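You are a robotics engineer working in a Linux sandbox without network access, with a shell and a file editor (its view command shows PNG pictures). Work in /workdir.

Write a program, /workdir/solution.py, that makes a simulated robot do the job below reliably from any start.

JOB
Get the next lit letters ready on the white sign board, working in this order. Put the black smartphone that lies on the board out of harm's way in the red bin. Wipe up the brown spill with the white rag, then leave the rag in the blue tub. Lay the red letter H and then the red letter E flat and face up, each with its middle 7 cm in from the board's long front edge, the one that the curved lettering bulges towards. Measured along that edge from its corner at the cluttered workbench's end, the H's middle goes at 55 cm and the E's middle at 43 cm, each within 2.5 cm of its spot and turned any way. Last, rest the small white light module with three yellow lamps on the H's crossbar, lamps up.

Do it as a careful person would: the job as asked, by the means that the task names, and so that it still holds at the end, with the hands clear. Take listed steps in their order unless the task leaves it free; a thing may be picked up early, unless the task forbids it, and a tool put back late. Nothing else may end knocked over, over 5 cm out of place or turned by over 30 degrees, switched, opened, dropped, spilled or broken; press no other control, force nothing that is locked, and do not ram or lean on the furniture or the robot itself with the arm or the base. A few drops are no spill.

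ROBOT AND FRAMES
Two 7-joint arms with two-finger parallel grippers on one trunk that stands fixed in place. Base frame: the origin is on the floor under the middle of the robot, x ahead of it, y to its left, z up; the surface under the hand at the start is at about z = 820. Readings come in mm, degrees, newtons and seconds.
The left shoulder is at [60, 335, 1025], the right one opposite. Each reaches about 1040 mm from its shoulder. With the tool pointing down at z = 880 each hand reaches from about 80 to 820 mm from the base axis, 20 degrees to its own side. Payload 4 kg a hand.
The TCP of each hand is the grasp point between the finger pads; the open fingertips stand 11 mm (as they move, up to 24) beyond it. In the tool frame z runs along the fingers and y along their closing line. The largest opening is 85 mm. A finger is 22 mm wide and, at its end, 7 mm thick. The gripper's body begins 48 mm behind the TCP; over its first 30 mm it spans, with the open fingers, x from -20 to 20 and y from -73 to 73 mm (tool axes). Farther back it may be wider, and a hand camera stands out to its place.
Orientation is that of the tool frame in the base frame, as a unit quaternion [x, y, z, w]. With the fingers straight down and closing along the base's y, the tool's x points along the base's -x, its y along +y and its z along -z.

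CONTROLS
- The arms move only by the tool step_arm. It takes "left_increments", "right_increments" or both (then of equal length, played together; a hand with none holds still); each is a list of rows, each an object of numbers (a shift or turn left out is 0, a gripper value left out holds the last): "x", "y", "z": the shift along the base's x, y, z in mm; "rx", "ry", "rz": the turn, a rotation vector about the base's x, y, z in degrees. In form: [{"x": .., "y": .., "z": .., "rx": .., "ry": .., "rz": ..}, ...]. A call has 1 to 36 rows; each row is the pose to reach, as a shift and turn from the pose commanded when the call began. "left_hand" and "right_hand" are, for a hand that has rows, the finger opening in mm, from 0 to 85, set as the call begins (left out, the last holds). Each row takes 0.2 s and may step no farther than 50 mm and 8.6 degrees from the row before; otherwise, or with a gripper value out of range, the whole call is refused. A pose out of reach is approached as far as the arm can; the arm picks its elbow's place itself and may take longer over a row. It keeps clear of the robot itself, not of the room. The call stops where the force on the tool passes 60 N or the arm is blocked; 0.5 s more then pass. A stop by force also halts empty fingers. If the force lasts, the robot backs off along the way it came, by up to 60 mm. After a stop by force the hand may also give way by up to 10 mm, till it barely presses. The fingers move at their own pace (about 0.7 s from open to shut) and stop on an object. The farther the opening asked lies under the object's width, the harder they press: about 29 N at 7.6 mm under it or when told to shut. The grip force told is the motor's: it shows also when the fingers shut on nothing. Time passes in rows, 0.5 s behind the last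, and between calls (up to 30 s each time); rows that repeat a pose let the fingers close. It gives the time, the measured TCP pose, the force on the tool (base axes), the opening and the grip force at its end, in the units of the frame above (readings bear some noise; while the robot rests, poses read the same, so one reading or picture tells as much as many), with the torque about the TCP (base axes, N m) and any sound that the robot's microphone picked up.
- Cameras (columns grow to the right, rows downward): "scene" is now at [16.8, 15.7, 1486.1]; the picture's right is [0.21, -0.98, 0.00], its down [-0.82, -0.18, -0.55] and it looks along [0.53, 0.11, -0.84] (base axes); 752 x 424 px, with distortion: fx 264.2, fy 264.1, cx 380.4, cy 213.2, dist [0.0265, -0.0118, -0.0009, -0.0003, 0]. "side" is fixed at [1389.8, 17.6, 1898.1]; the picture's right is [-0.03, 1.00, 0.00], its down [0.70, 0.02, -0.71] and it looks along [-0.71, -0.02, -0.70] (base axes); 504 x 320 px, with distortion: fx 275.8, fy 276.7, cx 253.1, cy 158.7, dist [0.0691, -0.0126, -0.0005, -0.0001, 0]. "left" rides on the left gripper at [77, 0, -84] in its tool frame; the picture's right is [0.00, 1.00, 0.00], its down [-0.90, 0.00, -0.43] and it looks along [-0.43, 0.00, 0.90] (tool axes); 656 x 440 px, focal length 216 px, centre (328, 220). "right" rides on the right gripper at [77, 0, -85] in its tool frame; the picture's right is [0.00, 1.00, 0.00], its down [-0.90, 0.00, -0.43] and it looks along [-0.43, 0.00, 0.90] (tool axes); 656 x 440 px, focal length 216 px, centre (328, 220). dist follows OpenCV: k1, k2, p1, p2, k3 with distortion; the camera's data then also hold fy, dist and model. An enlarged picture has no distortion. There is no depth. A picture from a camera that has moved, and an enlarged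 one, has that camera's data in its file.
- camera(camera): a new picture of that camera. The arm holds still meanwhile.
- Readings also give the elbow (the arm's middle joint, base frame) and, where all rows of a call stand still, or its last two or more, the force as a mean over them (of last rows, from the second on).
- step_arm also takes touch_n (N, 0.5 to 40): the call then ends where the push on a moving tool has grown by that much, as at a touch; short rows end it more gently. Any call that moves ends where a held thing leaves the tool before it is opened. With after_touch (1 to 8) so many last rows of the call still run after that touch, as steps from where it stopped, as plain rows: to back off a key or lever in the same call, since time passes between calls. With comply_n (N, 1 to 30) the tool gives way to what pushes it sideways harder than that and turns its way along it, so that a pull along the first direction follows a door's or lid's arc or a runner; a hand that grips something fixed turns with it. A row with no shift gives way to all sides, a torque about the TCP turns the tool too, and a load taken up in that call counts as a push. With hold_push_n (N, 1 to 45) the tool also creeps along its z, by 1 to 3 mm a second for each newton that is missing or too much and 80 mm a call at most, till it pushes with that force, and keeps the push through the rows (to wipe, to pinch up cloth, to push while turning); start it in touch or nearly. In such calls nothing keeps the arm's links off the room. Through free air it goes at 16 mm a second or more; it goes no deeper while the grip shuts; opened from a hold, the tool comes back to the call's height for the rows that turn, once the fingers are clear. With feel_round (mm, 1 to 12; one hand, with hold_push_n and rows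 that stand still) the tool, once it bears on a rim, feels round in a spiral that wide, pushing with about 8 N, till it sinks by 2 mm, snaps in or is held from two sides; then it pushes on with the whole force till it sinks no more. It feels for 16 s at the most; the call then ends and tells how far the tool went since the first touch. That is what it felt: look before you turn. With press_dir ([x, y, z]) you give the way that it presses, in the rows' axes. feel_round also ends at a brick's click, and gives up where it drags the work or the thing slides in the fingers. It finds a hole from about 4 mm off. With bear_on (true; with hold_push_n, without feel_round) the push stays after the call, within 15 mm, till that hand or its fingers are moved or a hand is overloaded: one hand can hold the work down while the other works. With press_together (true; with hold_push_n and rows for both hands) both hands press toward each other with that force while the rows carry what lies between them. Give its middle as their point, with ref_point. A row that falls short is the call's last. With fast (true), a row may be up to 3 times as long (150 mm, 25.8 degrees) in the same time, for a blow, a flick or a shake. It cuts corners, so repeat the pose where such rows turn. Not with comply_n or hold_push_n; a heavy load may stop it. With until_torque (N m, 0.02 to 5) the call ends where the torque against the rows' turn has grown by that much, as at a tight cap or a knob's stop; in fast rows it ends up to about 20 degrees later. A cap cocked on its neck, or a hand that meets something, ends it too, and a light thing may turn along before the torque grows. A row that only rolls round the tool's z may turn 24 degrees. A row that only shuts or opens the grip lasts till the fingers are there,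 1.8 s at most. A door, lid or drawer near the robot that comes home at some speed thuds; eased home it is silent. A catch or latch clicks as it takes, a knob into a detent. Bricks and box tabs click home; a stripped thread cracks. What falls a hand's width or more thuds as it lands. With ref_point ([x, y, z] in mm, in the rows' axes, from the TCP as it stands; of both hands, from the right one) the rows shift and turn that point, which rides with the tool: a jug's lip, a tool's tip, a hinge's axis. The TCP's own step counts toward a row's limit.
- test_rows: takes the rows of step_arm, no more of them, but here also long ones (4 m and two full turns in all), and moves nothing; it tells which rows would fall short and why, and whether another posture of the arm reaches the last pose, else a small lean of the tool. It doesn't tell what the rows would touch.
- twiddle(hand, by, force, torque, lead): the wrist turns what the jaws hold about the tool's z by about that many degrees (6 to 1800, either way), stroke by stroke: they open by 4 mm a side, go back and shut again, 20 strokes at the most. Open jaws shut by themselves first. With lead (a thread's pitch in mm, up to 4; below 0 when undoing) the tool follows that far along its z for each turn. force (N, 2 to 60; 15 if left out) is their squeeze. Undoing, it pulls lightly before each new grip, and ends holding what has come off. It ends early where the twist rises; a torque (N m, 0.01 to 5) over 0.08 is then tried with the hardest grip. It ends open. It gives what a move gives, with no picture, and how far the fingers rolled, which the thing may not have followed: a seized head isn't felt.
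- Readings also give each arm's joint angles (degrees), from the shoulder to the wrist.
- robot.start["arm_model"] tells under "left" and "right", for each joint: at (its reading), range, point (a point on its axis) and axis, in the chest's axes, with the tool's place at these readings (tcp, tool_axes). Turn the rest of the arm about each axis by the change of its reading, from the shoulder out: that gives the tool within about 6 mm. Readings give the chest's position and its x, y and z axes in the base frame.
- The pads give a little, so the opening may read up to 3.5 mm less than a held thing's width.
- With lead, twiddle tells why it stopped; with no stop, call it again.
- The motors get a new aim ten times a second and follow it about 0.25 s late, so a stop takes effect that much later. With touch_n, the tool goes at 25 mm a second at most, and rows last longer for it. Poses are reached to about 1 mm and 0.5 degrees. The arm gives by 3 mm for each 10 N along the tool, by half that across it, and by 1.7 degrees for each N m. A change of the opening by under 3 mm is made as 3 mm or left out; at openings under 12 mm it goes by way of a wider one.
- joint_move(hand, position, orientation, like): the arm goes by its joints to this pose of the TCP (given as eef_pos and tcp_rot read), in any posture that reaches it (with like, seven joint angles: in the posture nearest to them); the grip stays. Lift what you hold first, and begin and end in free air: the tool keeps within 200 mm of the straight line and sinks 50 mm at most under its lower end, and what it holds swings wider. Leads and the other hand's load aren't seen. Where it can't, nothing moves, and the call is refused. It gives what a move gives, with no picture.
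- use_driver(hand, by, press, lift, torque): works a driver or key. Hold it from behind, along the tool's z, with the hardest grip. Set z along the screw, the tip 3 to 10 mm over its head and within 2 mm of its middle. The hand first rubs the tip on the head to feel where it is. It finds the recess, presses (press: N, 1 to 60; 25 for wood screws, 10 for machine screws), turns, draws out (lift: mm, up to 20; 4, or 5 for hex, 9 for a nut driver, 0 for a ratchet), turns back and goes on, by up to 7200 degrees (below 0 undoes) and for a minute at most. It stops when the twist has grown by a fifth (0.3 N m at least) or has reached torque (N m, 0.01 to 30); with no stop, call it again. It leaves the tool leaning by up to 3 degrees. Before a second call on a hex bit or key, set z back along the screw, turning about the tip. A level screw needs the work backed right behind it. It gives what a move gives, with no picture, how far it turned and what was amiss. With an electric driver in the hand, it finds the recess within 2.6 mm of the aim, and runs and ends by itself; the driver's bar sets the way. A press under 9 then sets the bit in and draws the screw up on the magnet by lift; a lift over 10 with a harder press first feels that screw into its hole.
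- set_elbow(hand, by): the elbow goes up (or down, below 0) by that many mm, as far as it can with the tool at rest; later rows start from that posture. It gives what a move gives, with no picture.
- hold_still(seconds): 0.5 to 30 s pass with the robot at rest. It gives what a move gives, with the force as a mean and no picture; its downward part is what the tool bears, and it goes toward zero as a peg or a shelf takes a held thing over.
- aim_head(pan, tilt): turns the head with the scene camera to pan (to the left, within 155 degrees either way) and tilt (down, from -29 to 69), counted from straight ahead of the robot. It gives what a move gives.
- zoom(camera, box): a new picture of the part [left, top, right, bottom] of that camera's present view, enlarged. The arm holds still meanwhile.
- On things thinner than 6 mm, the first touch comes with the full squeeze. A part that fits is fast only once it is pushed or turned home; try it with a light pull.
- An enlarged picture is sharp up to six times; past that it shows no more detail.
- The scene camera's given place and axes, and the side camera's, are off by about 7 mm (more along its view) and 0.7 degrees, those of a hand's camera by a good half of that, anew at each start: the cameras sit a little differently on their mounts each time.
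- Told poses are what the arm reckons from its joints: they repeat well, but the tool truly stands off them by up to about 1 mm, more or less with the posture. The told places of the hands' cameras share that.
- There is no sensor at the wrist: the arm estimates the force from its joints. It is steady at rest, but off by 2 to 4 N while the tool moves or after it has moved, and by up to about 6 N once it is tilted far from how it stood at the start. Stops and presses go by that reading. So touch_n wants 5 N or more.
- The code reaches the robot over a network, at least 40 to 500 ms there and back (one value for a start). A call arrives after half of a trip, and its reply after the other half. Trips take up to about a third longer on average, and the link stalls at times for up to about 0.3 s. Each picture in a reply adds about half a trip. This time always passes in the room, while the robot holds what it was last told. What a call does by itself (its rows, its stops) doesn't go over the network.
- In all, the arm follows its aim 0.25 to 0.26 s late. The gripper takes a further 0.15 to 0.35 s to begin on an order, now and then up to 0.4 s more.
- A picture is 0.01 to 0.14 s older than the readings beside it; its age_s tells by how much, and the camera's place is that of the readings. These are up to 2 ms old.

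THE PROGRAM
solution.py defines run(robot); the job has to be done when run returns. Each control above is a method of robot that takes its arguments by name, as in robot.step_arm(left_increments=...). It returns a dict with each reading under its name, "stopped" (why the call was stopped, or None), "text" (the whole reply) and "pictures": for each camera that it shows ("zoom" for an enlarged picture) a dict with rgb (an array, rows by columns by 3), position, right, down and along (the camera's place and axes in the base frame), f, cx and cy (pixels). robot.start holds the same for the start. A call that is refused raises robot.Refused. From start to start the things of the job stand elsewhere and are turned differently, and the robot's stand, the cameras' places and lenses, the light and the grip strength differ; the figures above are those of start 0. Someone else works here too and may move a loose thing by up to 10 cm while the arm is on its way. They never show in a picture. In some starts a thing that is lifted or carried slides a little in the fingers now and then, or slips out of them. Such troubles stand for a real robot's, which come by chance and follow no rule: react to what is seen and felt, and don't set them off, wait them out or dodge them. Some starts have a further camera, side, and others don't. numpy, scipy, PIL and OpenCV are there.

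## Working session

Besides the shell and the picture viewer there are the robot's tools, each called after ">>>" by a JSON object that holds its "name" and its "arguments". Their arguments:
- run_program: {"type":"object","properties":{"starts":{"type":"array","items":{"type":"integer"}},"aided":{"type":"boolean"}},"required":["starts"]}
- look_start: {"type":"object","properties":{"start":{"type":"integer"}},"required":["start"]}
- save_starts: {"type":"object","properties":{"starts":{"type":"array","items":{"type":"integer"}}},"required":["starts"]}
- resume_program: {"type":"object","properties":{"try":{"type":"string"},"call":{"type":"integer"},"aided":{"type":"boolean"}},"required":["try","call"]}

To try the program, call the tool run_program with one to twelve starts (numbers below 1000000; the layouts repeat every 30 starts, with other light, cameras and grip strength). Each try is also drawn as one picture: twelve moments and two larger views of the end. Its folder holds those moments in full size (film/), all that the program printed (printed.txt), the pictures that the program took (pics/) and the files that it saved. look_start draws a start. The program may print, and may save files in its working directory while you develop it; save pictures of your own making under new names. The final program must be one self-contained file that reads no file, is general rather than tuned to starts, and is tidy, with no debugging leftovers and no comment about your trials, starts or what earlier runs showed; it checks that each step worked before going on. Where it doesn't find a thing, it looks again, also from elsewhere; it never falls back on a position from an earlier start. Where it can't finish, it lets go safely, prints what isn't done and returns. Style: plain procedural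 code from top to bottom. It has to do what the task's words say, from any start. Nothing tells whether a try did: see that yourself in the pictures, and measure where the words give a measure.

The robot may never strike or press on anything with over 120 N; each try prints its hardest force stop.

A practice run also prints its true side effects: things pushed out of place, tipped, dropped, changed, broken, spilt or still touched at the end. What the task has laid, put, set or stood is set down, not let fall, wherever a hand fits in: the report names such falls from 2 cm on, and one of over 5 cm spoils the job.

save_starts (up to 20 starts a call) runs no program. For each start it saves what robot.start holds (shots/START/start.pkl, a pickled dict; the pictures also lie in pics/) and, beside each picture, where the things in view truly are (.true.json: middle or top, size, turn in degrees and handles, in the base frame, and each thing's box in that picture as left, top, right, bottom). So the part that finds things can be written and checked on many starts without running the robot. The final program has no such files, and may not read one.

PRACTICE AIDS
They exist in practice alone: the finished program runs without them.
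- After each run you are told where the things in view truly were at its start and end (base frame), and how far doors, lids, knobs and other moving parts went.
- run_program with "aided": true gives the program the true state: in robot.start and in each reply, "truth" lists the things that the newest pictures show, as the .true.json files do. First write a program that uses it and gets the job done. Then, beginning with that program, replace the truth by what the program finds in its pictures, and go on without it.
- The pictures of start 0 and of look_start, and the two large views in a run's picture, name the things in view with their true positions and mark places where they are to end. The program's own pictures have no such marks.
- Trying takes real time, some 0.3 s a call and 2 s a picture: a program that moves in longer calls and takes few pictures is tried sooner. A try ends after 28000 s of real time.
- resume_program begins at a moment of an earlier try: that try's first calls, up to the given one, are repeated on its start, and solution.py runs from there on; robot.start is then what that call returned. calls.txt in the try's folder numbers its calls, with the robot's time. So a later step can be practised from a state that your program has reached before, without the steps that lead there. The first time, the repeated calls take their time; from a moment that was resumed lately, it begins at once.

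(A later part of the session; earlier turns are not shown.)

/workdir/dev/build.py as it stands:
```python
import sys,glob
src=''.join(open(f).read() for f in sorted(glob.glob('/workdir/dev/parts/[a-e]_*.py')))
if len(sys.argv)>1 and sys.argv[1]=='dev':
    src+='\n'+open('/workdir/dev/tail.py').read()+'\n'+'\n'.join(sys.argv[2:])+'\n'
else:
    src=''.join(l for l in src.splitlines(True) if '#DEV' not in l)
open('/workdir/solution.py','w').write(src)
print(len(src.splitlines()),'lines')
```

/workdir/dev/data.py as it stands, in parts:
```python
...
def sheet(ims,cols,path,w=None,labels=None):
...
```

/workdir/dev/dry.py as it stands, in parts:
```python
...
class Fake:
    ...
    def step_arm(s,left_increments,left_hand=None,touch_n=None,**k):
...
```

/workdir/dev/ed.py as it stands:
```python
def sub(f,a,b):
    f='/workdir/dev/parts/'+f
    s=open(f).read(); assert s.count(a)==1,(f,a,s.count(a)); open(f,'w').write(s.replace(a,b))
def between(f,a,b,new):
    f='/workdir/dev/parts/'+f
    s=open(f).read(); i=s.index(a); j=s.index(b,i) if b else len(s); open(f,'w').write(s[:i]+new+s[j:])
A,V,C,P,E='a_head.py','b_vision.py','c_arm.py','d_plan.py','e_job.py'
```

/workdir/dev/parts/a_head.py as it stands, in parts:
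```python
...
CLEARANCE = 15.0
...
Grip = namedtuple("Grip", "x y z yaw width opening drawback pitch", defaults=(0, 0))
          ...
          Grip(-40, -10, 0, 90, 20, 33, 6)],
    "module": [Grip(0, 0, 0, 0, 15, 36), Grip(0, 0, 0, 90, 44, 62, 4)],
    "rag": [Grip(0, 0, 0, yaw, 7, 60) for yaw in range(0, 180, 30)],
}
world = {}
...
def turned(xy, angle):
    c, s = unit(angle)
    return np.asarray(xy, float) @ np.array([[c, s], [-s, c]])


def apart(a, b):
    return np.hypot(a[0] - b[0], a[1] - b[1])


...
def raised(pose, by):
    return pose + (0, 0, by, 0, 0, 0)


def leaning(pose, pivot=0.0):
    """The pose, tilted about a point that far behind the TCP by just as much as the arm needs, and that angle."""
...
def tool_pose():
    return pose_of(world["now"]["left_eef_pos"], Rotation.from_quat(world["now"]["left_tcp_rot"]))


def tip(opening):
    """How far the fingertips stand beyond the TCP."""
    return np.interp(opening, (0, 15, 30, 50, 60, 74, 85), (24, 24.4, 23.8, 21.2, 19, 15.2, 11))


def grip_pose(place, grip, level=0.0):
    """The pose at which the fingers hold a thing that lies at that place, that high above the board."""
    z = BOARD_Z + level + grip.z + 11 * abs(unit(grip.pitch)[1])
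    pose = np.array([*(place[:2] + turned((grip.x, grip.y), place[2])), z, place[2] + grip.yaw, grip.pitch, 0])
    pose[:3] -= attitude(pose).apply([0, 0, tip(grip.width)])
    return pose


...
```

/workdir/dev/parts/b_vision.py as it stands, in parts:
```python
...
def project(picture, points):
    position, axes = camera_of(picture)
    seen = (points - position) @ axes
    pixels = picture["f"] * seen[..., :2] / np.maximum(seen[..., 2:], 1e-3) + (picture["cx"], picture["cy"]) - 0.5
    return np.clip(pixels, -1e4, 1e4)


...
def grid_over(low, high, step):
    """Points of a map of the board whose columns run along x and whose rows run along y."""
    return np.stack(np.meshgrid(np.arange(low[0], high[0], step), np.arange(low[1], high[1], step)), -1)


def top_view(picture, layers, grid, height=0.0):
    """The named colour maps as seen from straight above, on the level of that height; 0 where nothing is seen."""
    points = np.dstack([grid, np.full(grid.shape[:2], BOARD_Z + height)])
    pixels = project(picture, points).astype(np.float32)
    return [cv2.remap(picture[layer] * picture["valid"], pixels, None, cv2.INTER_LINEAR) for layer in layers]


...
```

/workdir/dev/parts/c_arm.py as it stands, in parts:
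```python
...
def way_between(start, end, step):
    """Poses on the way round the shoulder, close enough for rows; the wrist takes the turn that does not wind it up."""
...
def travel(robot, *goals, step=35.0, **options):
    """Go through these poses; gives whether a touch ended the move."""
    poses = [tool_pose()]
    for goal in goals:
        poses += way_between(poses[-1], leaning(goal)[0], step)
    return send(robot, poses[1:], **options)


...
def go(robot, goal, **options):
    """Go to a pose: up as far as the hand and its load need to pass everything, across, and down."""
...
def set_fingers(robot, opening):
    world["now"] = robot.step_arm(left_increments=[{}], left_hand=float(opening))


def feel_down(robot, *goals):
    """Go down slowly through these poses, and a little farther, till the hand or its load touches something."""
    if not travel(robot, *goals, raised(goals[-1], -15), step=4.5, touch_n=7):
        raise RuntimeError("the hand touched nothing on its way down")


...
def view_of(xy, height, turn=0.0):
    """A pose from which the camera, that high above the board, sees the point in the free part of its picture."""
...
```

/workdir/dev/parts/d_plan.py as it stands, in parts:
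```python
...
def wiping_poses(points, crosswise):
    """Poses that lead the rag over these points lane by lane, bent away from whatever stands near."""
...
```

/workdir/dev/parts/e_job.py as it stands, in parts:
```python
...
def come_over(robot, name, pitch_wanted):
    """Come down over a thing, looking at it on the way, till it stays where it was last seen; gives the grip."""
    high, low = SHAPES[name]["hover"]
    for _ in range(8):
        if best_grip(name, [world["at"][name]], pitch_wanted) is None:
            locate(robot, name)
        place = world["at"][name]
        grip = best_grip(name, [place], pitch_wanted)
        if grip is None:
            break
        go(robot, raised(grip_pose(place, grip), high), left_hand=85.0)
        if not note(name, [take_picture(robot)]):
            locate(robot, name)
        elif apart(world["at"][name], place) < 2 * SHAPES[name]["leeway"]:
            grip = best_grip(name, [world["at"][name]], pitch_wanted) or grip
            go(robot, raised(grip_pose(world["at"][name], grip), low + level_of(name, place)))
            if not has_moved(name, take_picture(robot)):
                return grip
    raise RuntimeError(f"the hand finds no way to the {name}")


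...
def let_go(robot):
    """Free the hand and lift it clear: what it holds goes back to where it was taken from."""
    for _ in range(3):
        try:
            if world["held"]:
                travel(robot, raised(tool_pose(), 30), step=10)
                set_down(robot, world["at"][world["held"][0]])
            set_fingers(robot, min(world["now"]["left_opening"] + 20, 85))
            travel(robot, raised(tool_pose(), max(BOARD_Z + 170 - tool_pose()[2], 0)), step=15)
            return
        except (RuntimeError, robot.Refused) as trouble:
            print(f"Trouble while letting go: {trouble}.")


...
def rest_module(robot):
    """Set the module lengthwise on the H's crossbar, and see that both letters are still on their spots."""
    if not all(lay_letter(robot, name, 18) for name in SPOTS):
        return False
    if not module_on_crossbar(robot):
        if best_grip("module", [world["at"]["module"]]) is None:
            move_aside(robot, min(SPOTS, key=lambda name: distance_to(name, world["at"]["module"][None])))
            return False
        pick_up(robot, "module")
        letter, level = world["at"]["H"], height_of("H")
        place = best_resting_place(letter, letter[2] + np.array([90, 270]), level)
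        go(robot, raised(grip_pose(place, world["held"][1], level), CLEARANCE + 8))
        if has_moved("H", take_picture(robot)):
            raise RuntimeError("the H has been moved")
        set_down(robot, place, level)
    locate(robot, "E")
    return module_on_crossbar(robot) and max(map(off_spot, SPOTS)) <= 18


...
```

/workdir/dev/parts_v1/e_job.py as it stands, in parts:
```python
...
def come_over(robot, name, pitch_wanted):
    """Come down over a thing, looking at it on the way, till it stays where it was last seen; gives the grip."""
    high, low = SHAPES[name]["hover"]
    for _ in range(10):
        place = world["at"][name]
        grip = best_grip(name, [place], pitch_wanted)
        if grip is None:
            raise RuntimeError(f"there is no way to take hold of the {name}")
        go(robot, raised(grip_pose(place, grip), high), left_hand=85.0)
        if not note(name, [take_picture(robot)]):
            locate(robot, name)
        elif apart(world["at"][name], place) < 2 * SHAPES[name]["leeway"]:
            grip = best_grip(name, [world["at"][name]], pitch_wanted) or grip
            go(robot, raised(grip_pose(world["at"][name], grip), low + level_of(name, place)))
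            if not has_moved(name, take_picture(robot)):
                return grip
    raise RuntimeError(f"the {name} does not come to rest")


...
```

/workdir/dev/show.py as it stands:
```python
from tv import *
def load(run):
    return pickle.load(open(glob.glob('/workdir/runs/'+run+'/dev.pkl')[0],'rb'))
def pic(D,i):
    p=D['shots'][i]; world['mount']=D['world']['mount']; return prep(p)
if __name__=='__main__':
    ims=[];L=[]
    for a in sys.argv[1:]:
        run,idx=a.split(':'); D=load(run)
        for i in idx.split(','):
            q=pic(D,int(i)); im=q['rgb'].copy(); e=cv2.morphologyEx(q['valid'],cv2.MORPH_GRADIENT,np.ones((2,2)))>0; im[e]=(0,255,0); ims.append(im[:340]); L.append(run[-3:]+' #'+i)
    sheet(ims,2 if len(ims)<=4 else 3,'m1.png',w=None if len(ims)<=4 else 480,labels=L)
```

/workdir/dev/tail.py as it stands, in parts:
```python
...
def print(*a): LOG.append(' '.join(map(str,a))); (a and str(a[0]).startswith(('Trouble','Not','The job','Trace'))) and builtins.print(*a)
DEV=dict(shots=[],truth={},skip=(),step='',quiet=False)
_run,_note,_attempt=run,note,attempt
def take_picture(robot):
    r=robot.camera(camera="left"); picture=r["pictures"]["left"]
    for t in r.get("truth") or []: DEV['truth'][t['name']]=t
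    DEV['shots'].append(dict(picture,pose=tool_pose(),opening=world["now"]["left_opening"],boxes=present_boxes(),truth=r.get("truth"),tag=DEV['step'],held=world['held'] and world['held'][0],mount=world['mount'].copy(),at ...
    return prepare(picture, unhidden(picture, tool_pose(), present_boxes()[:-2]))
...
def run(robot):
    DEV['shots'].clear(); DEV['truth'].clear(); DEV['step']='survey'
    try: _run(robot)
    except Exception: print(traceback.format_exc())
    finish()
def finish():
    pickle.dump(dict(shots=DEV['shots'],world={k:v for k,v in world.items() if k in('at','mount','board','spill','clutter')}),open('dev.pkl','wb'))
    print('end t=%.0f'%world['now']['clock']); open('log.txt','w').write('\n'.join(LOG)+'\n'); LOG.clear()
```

View /workdir/runs/030_start500/film.png

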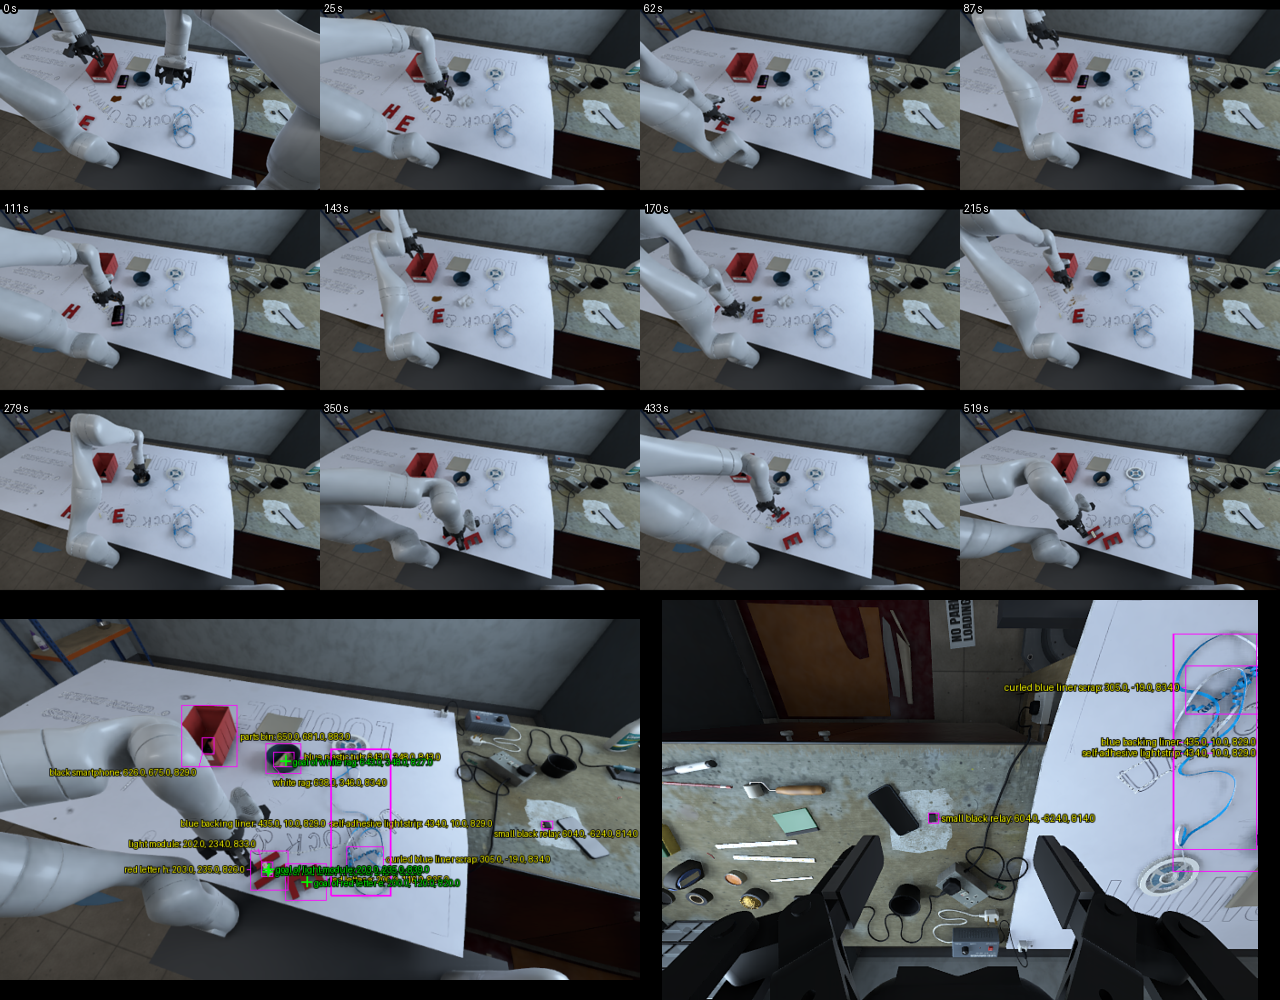

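```bash
cd /workdir/dev; cat > endview.py <<'EOF'
# per run: spill before / after (contrast stretched) and the last close picture
from show import *
runs=sorted(glob.glob('/workdir/runs/'+sys.argv[1]+'*/dev.pkl')); ims=[]
for f in runs:
    D=pickle.load(open(f,'rb')); mid=D['world']['spill'].mean(0); g=grid_over(mid-130,mid+130,1.3)
    I=[i for i,p in enumerate(D['shots']) if p['held']=='rag' and 'tub' not in p['tag']]
    row=[]
    for i in (I[0],I[-1]):
        q=pic(D,i); im=np.dstack([top_view(dict(q,c=q['rgb'][...,k].astype(np.float32)),('c',),g)[0] for k in range(3)])
        w=np.median(im.reshape(-1,3),0); gr=(im/w).mean(2,keepdims=True); row.append(np.clip((gr+3*(im/w-gr))*190,0,255))
    q=pic(D,len(D['shots'])-1); c=project(q,np.array([[*D['world']['at']['H'][:2],830.]]))[0].astype(int)
    pad=cv2.copyMakeBorder(q['rgb'],100,100,100,100,0); row.append(cv2.resize(pad[c[1]+30:c[1]+170,c[0]+30:c[0]+170],(200,200)))
    im=np.hstack([cv2.resize(np.asarray(r,np.float32),(200,200)) for r in row]).astype(np.uint8); cv2.putText(im,f.split('start')[1].split('/')[0],(3,14),0,.5,(0,0,255),2); ims.append(im)
while len(ims)%3: ims.append(np.zeros_like(ims[0]))
cv2.imwrite('m1.png',np.vstack([np.hstack(ims[i:i+3]) for i in range(0,len(ims),3)])[...,::-1])
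EOF
python3 endview.py 030
```

```text
(no output)
```

View /workdir/dev/m1.png

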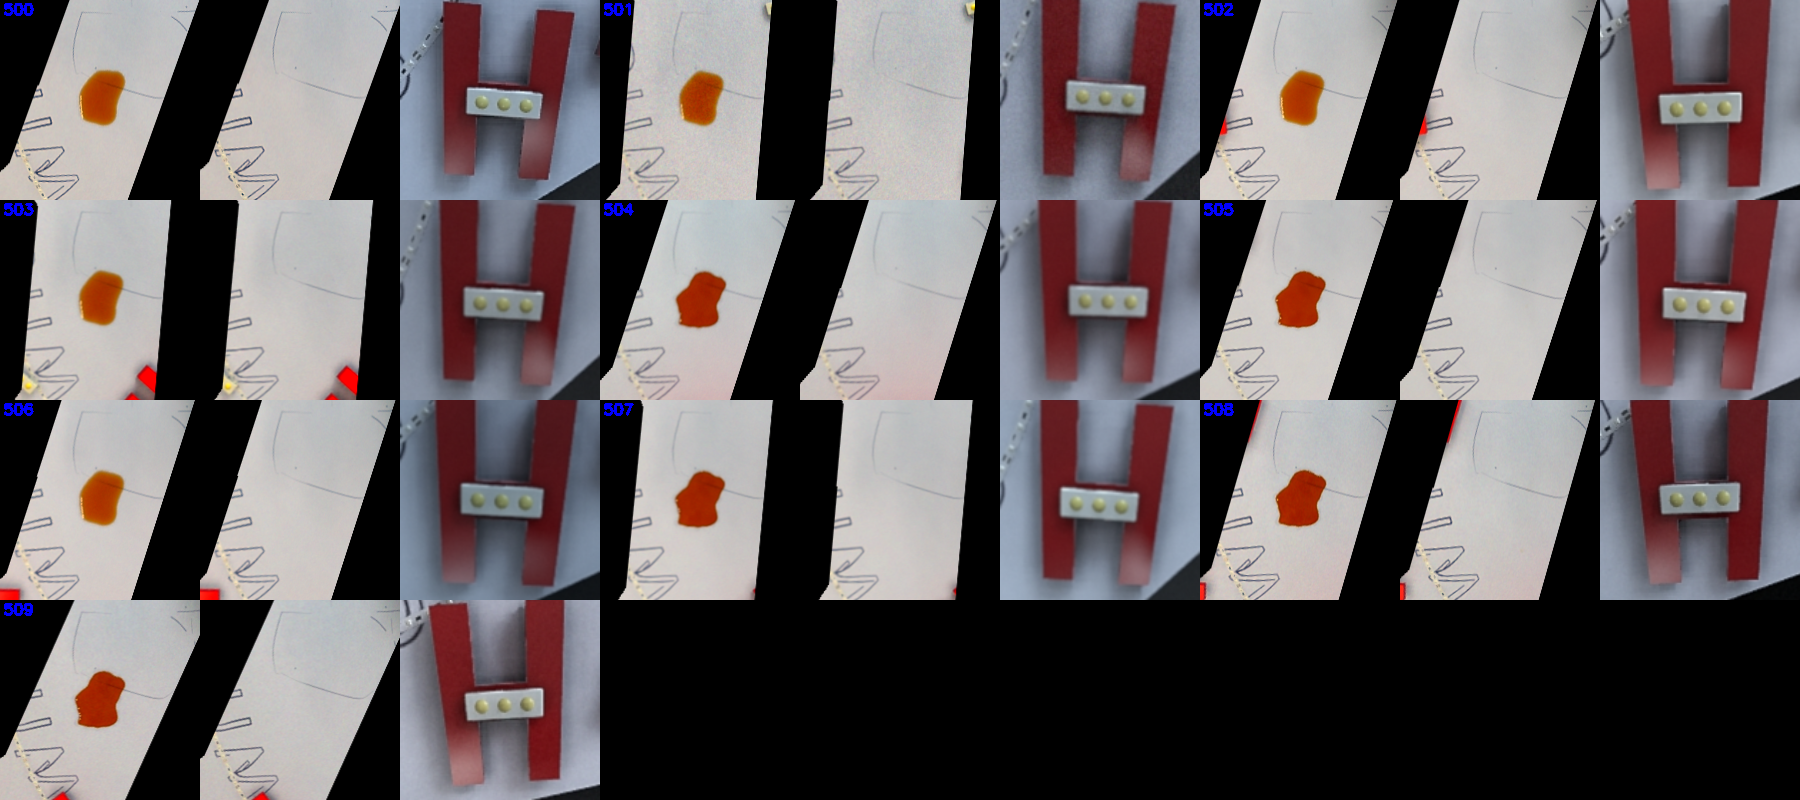

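```bash
cd /workdir/dev; python3 - <<'EOF'
from ed import *
sub(A,'''    "module": [Grip(0, 0, 0, 0, 15, 36), Grip(0, 0, 0, 90, 44, 62, 4)],''','''    "module": [Grip(0, 0, 0, 0, 15, 36), Grip(0, 0, 0, 90, 44, 62, 4)]
    + [Grip(x, 0, 0, 0, 15, 26, 5 + abs(x) / 4) for x in (-13, 0, 13)],''')
sub(E,'level), CLEARANCE + 8))','level), CLEARANCE + 2))')
sub(E,'for _ in range(8):\n        try:\n            if step','for _ in range(10):\n        try:\n            if step')
sub(E,'''        except (RuntimeError, robot.Refused) as trouble:
            print(f"Trouble: ''','''        except (RuntimeError, ValueError, robot.Refused) as trouble:
            print(f"Trouble: ''')
sub(E,'BOARD_Z + 170 - tool_pose()[2]','BOARD_Z + 200 - tool_pose()[2]')
s=open('tail.py').read()
s=s.replace('''    try: _run(robot)
''','''    try:
        _run(robot)
        if DEV.get('look',True) and world.get('spill') is not None:
            DEV['step']='last'; go(robot,view_of(world['spill'].mean(0),330)); take_picture(robot)
''')
open('tail.py','w').write(s)
EOF
cat > hook_rag.py <<'EOF'
DEV['skip']=('bin','rest','lay')
_wipe=wipe
def wipe(robot,points,crosswise):
    DEV['n']=DEV.get('n',0)+1
    mode=int(abs(robot.start['left_eef_pos'][0])*10+world['at']['E'][0])%3
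    if DEV['n']==1: builtins.print('mode',mode)
    if DEV['n']==2 and mode==0:
        robot.step_arm(left_increments=[{}],left_hand=50.); robot.hold_still(seconds=1); set_fingers(robot,0)
    if DEV['n']==2 and mode==1 or DEV['n']==1 and mode==2:
        poses=wiping_poses(points,crosswise); go(robot,raised(poses[0],60)); feel_down(robot,poses[0])
        travel(robot,*[raised(p,tool_pose()[2]-p[2]) for p in poses[:len(poses)//2]],step=25,hold_push_n=5)
        robot.step_arm(left_increments=[{}],left_hand=30.); world['now']=robot.step_arm(left_increments=[dict(z=20),dict(z=40),dict(z=60)]); set_fingers(robot,0)
    _wipe(robot,points,crosswise)
_r2=run
def run(robot): DEV['n']=0; _r2(robot)
EOF
python3 build.py dev "$(cat hook_rag.py)"
```

```text
1358 lines
```

>>> {"name": "run_program", "arguments": {"starts": [502,503,507,509], "aided": true}}

```text
start 502: the program ran to its end; ended at 201 s after 88 calls; force stops 0; side effects: none; picture: runs/031_start502/film.png
truly, at the start (base frame, mm): black smartphone middle [714.0, 441.0, 825.0], turned 108.0 degrees; parts bin middle [902.0, 791.0, 883.0], turned 140.0 degrees; white rag middle [555.0, 248.0, 827.0], its own corners [[487.0, 243.0, 822.0], [508.0, 218.0, 821.0], [590.0, 191.0, 821.0], [558.0, 189.0, 827.0]], 52% lying open; blue plastic tub middle [702.0, 256.0, 843.0], turned 82.0 degrees; red letter h middle [310.0, 711.0, 825.0], turned -90.0 degrees; sign board top [640.0, 300.0, 820.0], turned -90.0 degrees; red letter e middle [272.0, 473.0, 825.0], turned -90.0 degrees; light module middle [461.0, 394.0, 822.0], turned -27.0 degrees; curled blue liner scrap middle [405.0, -19.0, 834.0], its own corners [[438.0, -92.0, 837.0], [435.0, 11.0, 829.0], [439.0, 13.0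, 827.0], [438.0, -87.0, 837.0]], 66% lying open; self-adhesive light strip middle [534.0, 10.0, 829.0], its own corners [[502.0, 5.0, 821.0], [881.0, 145.0, 823.0], [881.0, 145.0, 829.0], [501.0, 0.0, 821.0]], 98% lying open; blue backing liner middle [535.0, 10.0, 829.0], its own corners [[462.0, 21.0, 826.0], [880.0, 146.0, 823.0], [880.0, 146.0, 829.0], [461.0, 17.0, 822.0]], 99% lying open
truly, at the end (base frame, mm): black smartphone middle [714.0, 441.0, 825.0], turned 108.0 degrees; parts bin middle [902.0, 791.0, 883.0], turned 140.0 degrees; white rag middle [705.0, 255.0, 836.0], its own corners [[648.0, 270.0, 832.0], [659.0, 246.0, 827.0], [707.0, 229.0, 824.0], [701.0, 234.0, 825.0]], 25% lying open; blue plastic tub middle [702.0, 256.0, 843.0], turned 82.0 degrees; red letter h middle [310.0, 711.0, 825.0], turned -90.0 degrees; sign board top [640.0, 300.0, 820.0], turned -90.0 degrees; red letter e middle [272.0, 473.0, 825.0], turned -90.0 degrees; light module middle [431.0, 351.0, 822.0], turned 0.0 degrees
truly, parts that move: black smartphone side button slides from 0 (shut) to 1 (open) mm: -0 at the start, -0 to -0 on the way, -0 at the end
mode 2
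Trouble: the rag is no longer in the fingers.
The job is done.

start 503: the program ran to its end; ended at 201 s after 82 calls; force stops 0; side effects: none; picture: runs/031_start503/film.png
truly, at the start (base frame, mm): black smartphone middle [623.0, 398.0, 825.0], turned 89.0 degrees; parts bin middle [769.0, 659.0, 883.0], turned -46.0 degrees; white rag middle [505.0, 148.0, 827.0], its own corners [[437.0, 143.0, 822.0], [458.0, 118.0, 821.0], [540.0, 91.0, 821.0], [508.0, 89.0, 827.0]], 52% lying open; blue plastic tub middle [698.0, 209.0, 843.0], turned -156.0 degrees; red letter h middle [283.0, 577.0, 825.0], turned -90.0 degrees; sign board top [590.0, 200.0, 820.0], turned -90.0 degrees; red letter e middle [265.0, 454.0, 825.0], turned -90.0 degrees; light module middle [368.0, 471.0, 823.0], turned 40.0 degrees; curled blue liner scrap middle [355.0, -119.0, 834.0], its own corners [[388.0, -192.0, 837.0], [385.0, -89.0, 829.0], [389.0, -87.0, 827.0], [388.0, -187.0, 837.0]], 66% lying open; self-adhesive light strip middle [484.0, -90.0, 829.0], its own corners [[452.0, -95.0, 821.0], [831.0, 45.0, 823.0], [831.0, 45.0, 829.0], [451.0, -100.0, 821.0]], 98% lying open; blue backing liner middle [485.0, -90.0, 829.0], its own corners [[412.0, -79.0, 826.0], [830.0, 46.0, 823.0], [830.0, 46.0, 829.0], [411.0, -83.0, 822.0]], 99% lying open
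truly, at the end (base frame, mm): black smartphone middle [623.0, 398.0, 825.0], turned 89.0 degrees; parts bin middle [769.0, 659.0, 883.0], turned -46.0 degrees; white rag middle [695.0, 217.0, 838.0], its own corners [[645.0, 201.0, 825.0], [671.0, 195.0, 824.0], [739.0, 191.0, 824.0], [713.0, 184.0, 824.0]], 25% lying open; blue plastic tub middle [698.0, 209.0, 843.0], turned -156.0 degrees; red letter h middle [283.0, 577.0, 825.0], turned -90.0 degrees; sign board top [590.0, 200.0, 820.0], turned -90.0 degrees; red letter e middle [265.0, 454.0, 825.0], turned -90.0 degrees; light module middle [368.0, 471.0, 823.0], turned 40.0 degrees; black smartphone side button middle [599.0, 436.0, 825.0], slid to -0.0 (shut 0.0, open 1.0)
truly, parts that move: black smartphone side button slides from 0 (shut) to 1 (open) mm: -0 at the start, -0 to -0 on the way, -0 at the end
mode 0
Trouble: the rag is no longer in the fingers.
The job is done.

start 507: the program ran to its end; ended at 210 s after 79 calls; force stops 0; side effects: none; picture: runs/031_start507/film.png
truly, at the start (base frame, mm): black smartphone middle [658.0, 430.0, 825.0], turned -146.0 degrees; parts bin middle [689.0, 723.0, 883.0], turned -163.0 degrees; white rag middle [505.0, 148.0, 827.0], its own corners [[437.0, 143.0, 822.0], [458.0, 118.0, 821.0], [540.0, 91.0, 821.0], [508.0, 89.0, 827.0]], 52% lying open; blue plastic tub middle [677.0, 200.0, 843.0], turned 134.0 degrees; red letter h middle [291.0, 579.0, 825.0], turned -90.0 degrees; sign board top [590.0, 200.0, 820.0], turned -90.0 degrees; red letter e middle [238.0, 455.0, 825.0], turned -90.0 degrees; light module middle [335.0, 256.0, 822.0], turned 47.0 degrees; curled blue liner scrap middle [355.0, -119.0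, 834.0], its own corners [[388.0, -192.0, 837.0], [385.0, -89.0, 829.0], [389.0, -87.0, 827.0], [388.0, -187.0, 837.0]], 66% lying open; self-adhesive light strip middle [484.0, -90.0, 829.0], its own corners [[452.0, -95.0, 821.0], [831.0, 45.0, 823.0], [831.0, 45.0, 829.0], [451.0, -100.0, 821.0]], 98% lying open; blue backing liner middle [485.0, -90.0, 829.0], its own corners [[412.0, -79.0, 826.0], [830.0, 46.0, 823.0], [830.0, 46.0, 829.0], [411.0, -83.0, 822.0]], 99% lying open
truly, at the end (base frame, mm): black smartphone middle [658.0, 430.0, 825.0], turned -146.0 degrees; parts bin middle [689.0, 723.0, 883.0], turned -163.0 degrees; white rag middle [681.0, 209.0, 837.0], its own corners [[636.0, 192.0, 825.0], [661.0, 191.0, 824.0], [728.0, 183.0, 837.0], [713.0, 174.0, 833.0]], 21% lying open; blue plastic tub middle [677.0, 200.0, 843.0], turned 134.0 degrees; red letter h middle [291.0, 579.0, 825.0], turned -90.0 degrees; sign board top [590.0, 200.0, 820.0], turned -90.0 degrees; red letter e middle [238.0, 455.0, 825.0], turned -90.0 degrees; light module middle [335.0, 256.0, 822.0], turned 47.0 degrees
truly, parts that move: black smartphone side button slides from 0 (shut) to 1 (open) mm: -0 at the start, -0 to -0 on the way, -0 at the end
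mode 1
Trouble: the rag is no longer in the fingers.
The job is done.

start 509: the program ran to its end; ended at 190 s after 72 calls; force stops 0; side effects: none; picture: runs/031_start509/film.png
truly, at the start (base frame, mm): black smartphone middle [642.0, 509.0, 825.0], turned 84.0 degrees; parts bin middle [671.0, 876.0, 883.0], turned 173.0 degrees; white rag middle [505.0, 298.0, 827.0], its own corners [[437.0, 293.0, 822.0], [458.0, 268.0, 821.0], [540.0, 241.0, 821.0], [508.0, 239.0, 827.0]], 52% lying open; blue plastic tub middle [670.0, 290.0, 843.0], turned -90.0 degrees; red letter h middle [263.0, 620.0, 825.0], turned -90.0 degrees; sign board top [590.0, 350.0, 820.0], turned -90.0 degrees; red letter e middle [221.0, 511.0, 825.0], turned -90.0 degrees; light module middle [218.0, 407.0, 822.0], turned -134.0 degrees; curled blue liner scrap middle [355.0, 31.0, 834.0], its own corners [[388.0, -42.0, 837.0], [385.0, 61.0, 829.0], [389.0, 63.0, 827.0], [388.0, -37.0, 837.0]], 66% lying open; blue backing liner middle [485.0, 60.0, 829.0], its own corners [[412.0, 71.0, 826.0], [830.0, 196.0, 823.0], [830.0, 196.0, 829.0], [411.0, 67.0, 822.0]], 99% lying open; self-adhesive light strip middle [484.0, 60.0, 829.0], its own corners [[452.0, 55.0, 821.0], [831.0, 195.0, 823.0], [831.0, 195.0, 829.0], [451.0, 50.0, 821.0]], 98% lying open
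truly, at the end (base frame, mm): black smartphone middle [642.0, 509.0, 825.0], turned 84.0 degrees; parts bin middle [671.0, 876.0, 883.0], turned 173.0 degrees; white rag middle [668.0, 290.0, 836.0], its own corners [[611.0, 287.0, 850.0], [625.0, 271.0, 827.0], [694.0, 266.0, 824.0], [675.0, 251.0, 825.0]], 26% lying open; blue plastic tub middle [670.0, 290.0, 843.0], turned -90.0 degrees; red letter h middle [263.0, 620.0, 825.0], turned -90.0 degrees; sign board top [590.0, 350.0, 820.0], turned -90.0 degrees; red letter e middle [221.0, 511.0, 825.0], turned -90.0 degrees; light module middle [218.0, 407.0, 822.0], turned -134.0 degrees
truly, parts that move: black smartphone side button slides from 0 (shut) to 1 (open) mm: -0 at the start, -0 to -0 on the way, -0 at the end
mode 2
Trouble: the rag is no longer in the fingers.
The job is done.
```

```bash
cd /workdir/runs; for d in 031*; do echo $d; sed -n '/== wipe/,/== leave/p' $d/log.txt | grep -v "^  #.* [HE] \|module"; done; cd ../dev; python3 - <<'EOF'
s=open('endview.py').read()
s=s.replace("for i in (I[0],I[-1]):","for i in (I[0],len(D['shots'])-1):").replace("q=pic(D,len(D['shots'])-1); c=","q=pic(D,len(D['shots'])-2); c=")
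open('endview.py','w').write(s)
EOF
python3 - <<'EOF'
import sys; sys.path.insert(0,'/workdir/dev')
from show import *
ims=[]
for f in sorted(glob.glob('/workdir/runs/031*/dev.pkl')):
    D=pickle.load(open(f,'rb')); mid=D['world']['spill'].mean(0); g=grid_over(mid-150,mid+150,1.0)
    I=[i for i,p in enumerate(D['shots']) if 'wipe' in p['tag']]; held=[i for i in I if D['shots'][i]['held']]
    lost=[i for i in I if i>held[0] and not D['shots'][i]['held'] and np.hypot(*(D['shots'][i]['pose'][:2]-mid))<90]
    for i in [held[0],lost[0],held[-3],held[-1],len(D['shots'])-1]:
        q=pic(D,i); im=np.dstack([top_view(dict(q,c=q['rgb'][...,k].astype(np.float32)),('c',),g)[0] for k in range(3)])
        w=np.median(im[im.min(2)>10],0); gr=(im/w).mean(2,keepdims=True); ims.append(np.clip((gr+3*(im/w-gr))*190,0,255).astype(np.uint8))
sheet(ims,5,'/workdir/dev/m1.png')
EOF
```

```text
031_start502
== wipe up the spill t=36
  opening 14.8
  #12 rag [555 250   0] moved 3 [0.55] err 0.1 1.6 0.0
  moved? rag [0.3 1.1 0. ] 0.56 0.56
rag (0, 0, 0, 0, 7, 60, 0, 0) level 4.2
  opening 7.2
Trouble: the rag is no longer in the fingers.
  #16 rag [532 469   0] moved 58 [0.58, 0.58] err -7.1 0.7 0.0
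  #17 rag [535 475   0] moved 7 [0.57] err -4.3 5.7 0.0
  moved? rag [-2.4 -4.6  0. ] 0.52 0.52
rag (0, 0, 0, 30, 7, 60, 0, 0) level 1.5
  opening 8.0
  left [2500, 912, 236, 0] 0.02 872 154.6
  left [16, 0, 0, 0] 0.02 0 177.9
== leave the rag in the tub t=178
031_start503
== wipe up the spill t=33
  #9 rag [505 150   0] moved 2 [0.66, 0.65] err -0.4 1.9 0.0
  moved? rag [0.8 1.3 0. ] 0.67 0.66
rag (0, 0, 0, 330, 7, 60, 0, 0) level 2.2
  opening 7.6
  left [10808, 9672, 7872, 3208] 0.02 9664 90.7
Trouble: the rag is no longer in the fingers.
  #15 rag [353 351   0] moved 38 [0.66, 0.66, 0.28] err -0.1 0.4 0.0
  #16 rag [353 351   0] moved 0 [0.68, 0.68, 0.24] err -0.2 0.0 0.0
  moved? rag [-0.3  0.8  0. ] 0.65 0.65
rag (0, 0, 0, 0, 7, 60, 0, 0) level 2.8
  opening 7.2
  left [5512, 3472, 1660, 0] 0.02 3444 153.9
  left [0, 0, 0, 0] 0.02 0 180.0
== leave the rag in the tub t=180
031_start507
== wipe up the spill t=40
  #9 rag [505 149   0] moved 2 [0.7, 0.7] err -0.2 0.7 0.0
  moved? rag [0.5 1.1 0. ] 0.7 0.69
rag (0, 0, 0, 330, 7, 60, 0, 0) level 2.9
  opening 4.4
  left [9452, 8108, 6248, 2512] 0.02 8068 103.6
Trouble: the rag is no longer in the fingers.
  #15 rag [461 362   0] moved 80 [0.58] err -4.5 -1.3 0.0
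  #16 rag [460 363   0] moved 2 [0.66] err -6.2 -0.1 0.0
  moved? rag [-3.8  0.5  0. ] 0.57 0.61
rag (0, 0, 0, 0, 7, 60, 0, 0) level 2.1
  opening 6.8
  left [28, 0, 0, 0] 0.02 0 186.3
== leave the rag in the tub t=186
031_start509
== wipe up the spill t=38
  #8 rag [505 301   0] moved 3 [0.55] err 0.4 3.4 0.0
  moved? rag [-0.5 -0.5  0. ] 0.57 0.57
rag (0, 0, 0, 0, 7, 60, 0, 0) level 3.0
  opening 7.0
Trouble: the rag is no longer in the fingers.
  #12 rag [484 522   0] moved 63 [0.71] err -4.6 5.7 0.0
  #13 rag [485 522   0] moved 1 [0.71] err -4.4 5.4 0.0
  moved? rag [-0.8 -0.5  0. ] 0.65 0.65
rag (0, 0, 0, 30, 7, 60, 0, 0) level 1.7
  opening 8.0
  left [2432, 1588, 1020, 0] 0.02 1588 146.8
  left [8, 0, 0, 0] 0.02 0 166.6
== leave the rag in the tub t=167
```

View /workdir/dev/m1.png

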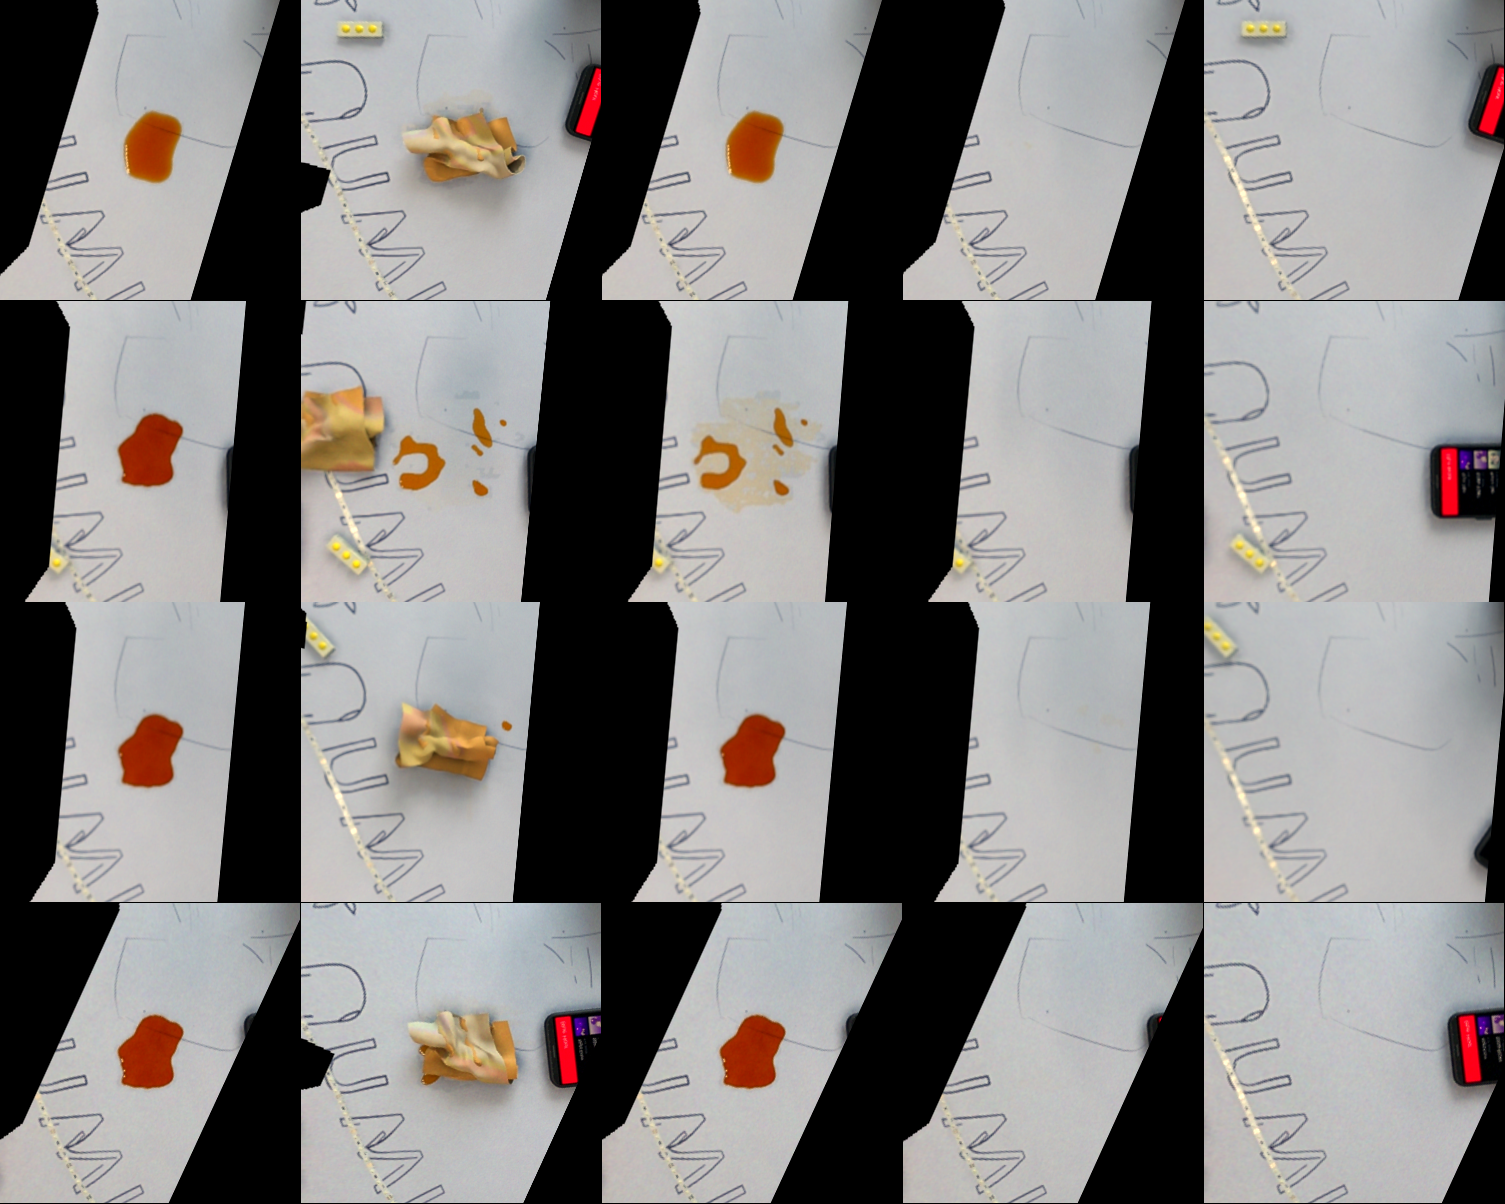

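```bash
cd /workdir/dev; cat > hook2.py <<'EOF'
DEV['skip']=('wipe','rag'); DEV['look']=False
_set_down=set_down
def set_down(robot,place,level=0.0):
    name,grip=world['held']; mode=int(world['board'][0]+world['board'][1]+robot.start['left_eef_pos'][0]*10+robot.start['left_eef_pos'][1]*10)%4
    if level and name not in DEV['done']:
        DEV['done'].append(name); builtins.print(name,'mode',mode)
        if name=='phone':
            pose=raised(leaning(grip_pose(place,grip,level),-tip(grip.width))[0],17); start=raised(tool_pose(),27); travel(robot,start)
            way=way_between(start,pose,5); travel(robot,min(way,key=lambda p:abs(apart(p,pose)-(30,50,70,95)[mode])))
            robot.step_arm(left_increments=[{}],left_hand=85.); world['now']=robot.step_arm(left_increments=[dict(z=20)]); set_fingers(robot,0); travel(robot,raised(tool_pose(),3))
        else:
            place=place+(*turned([(25,25),(14,0),(30,0),(0,36)][mode],world['at']['H'][2]),0)
            pose=raised(leaning(grip_pose(place,grip,level),-tip(grip.width))[0],17); travel(robot,pose)
            robot.step_arm(left_increments=[{}],left_hand=30.); set_fingers(robot,0); travel(robot,raised(tool_pose(),3))
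    _set_down(robot,place,level)
_r2=run
def run(robot): DEV['done']=[]; _r2(robot)
EOF
python3 build.py dev "$(cat hook2.py)"
```

```text
1360 lines
```

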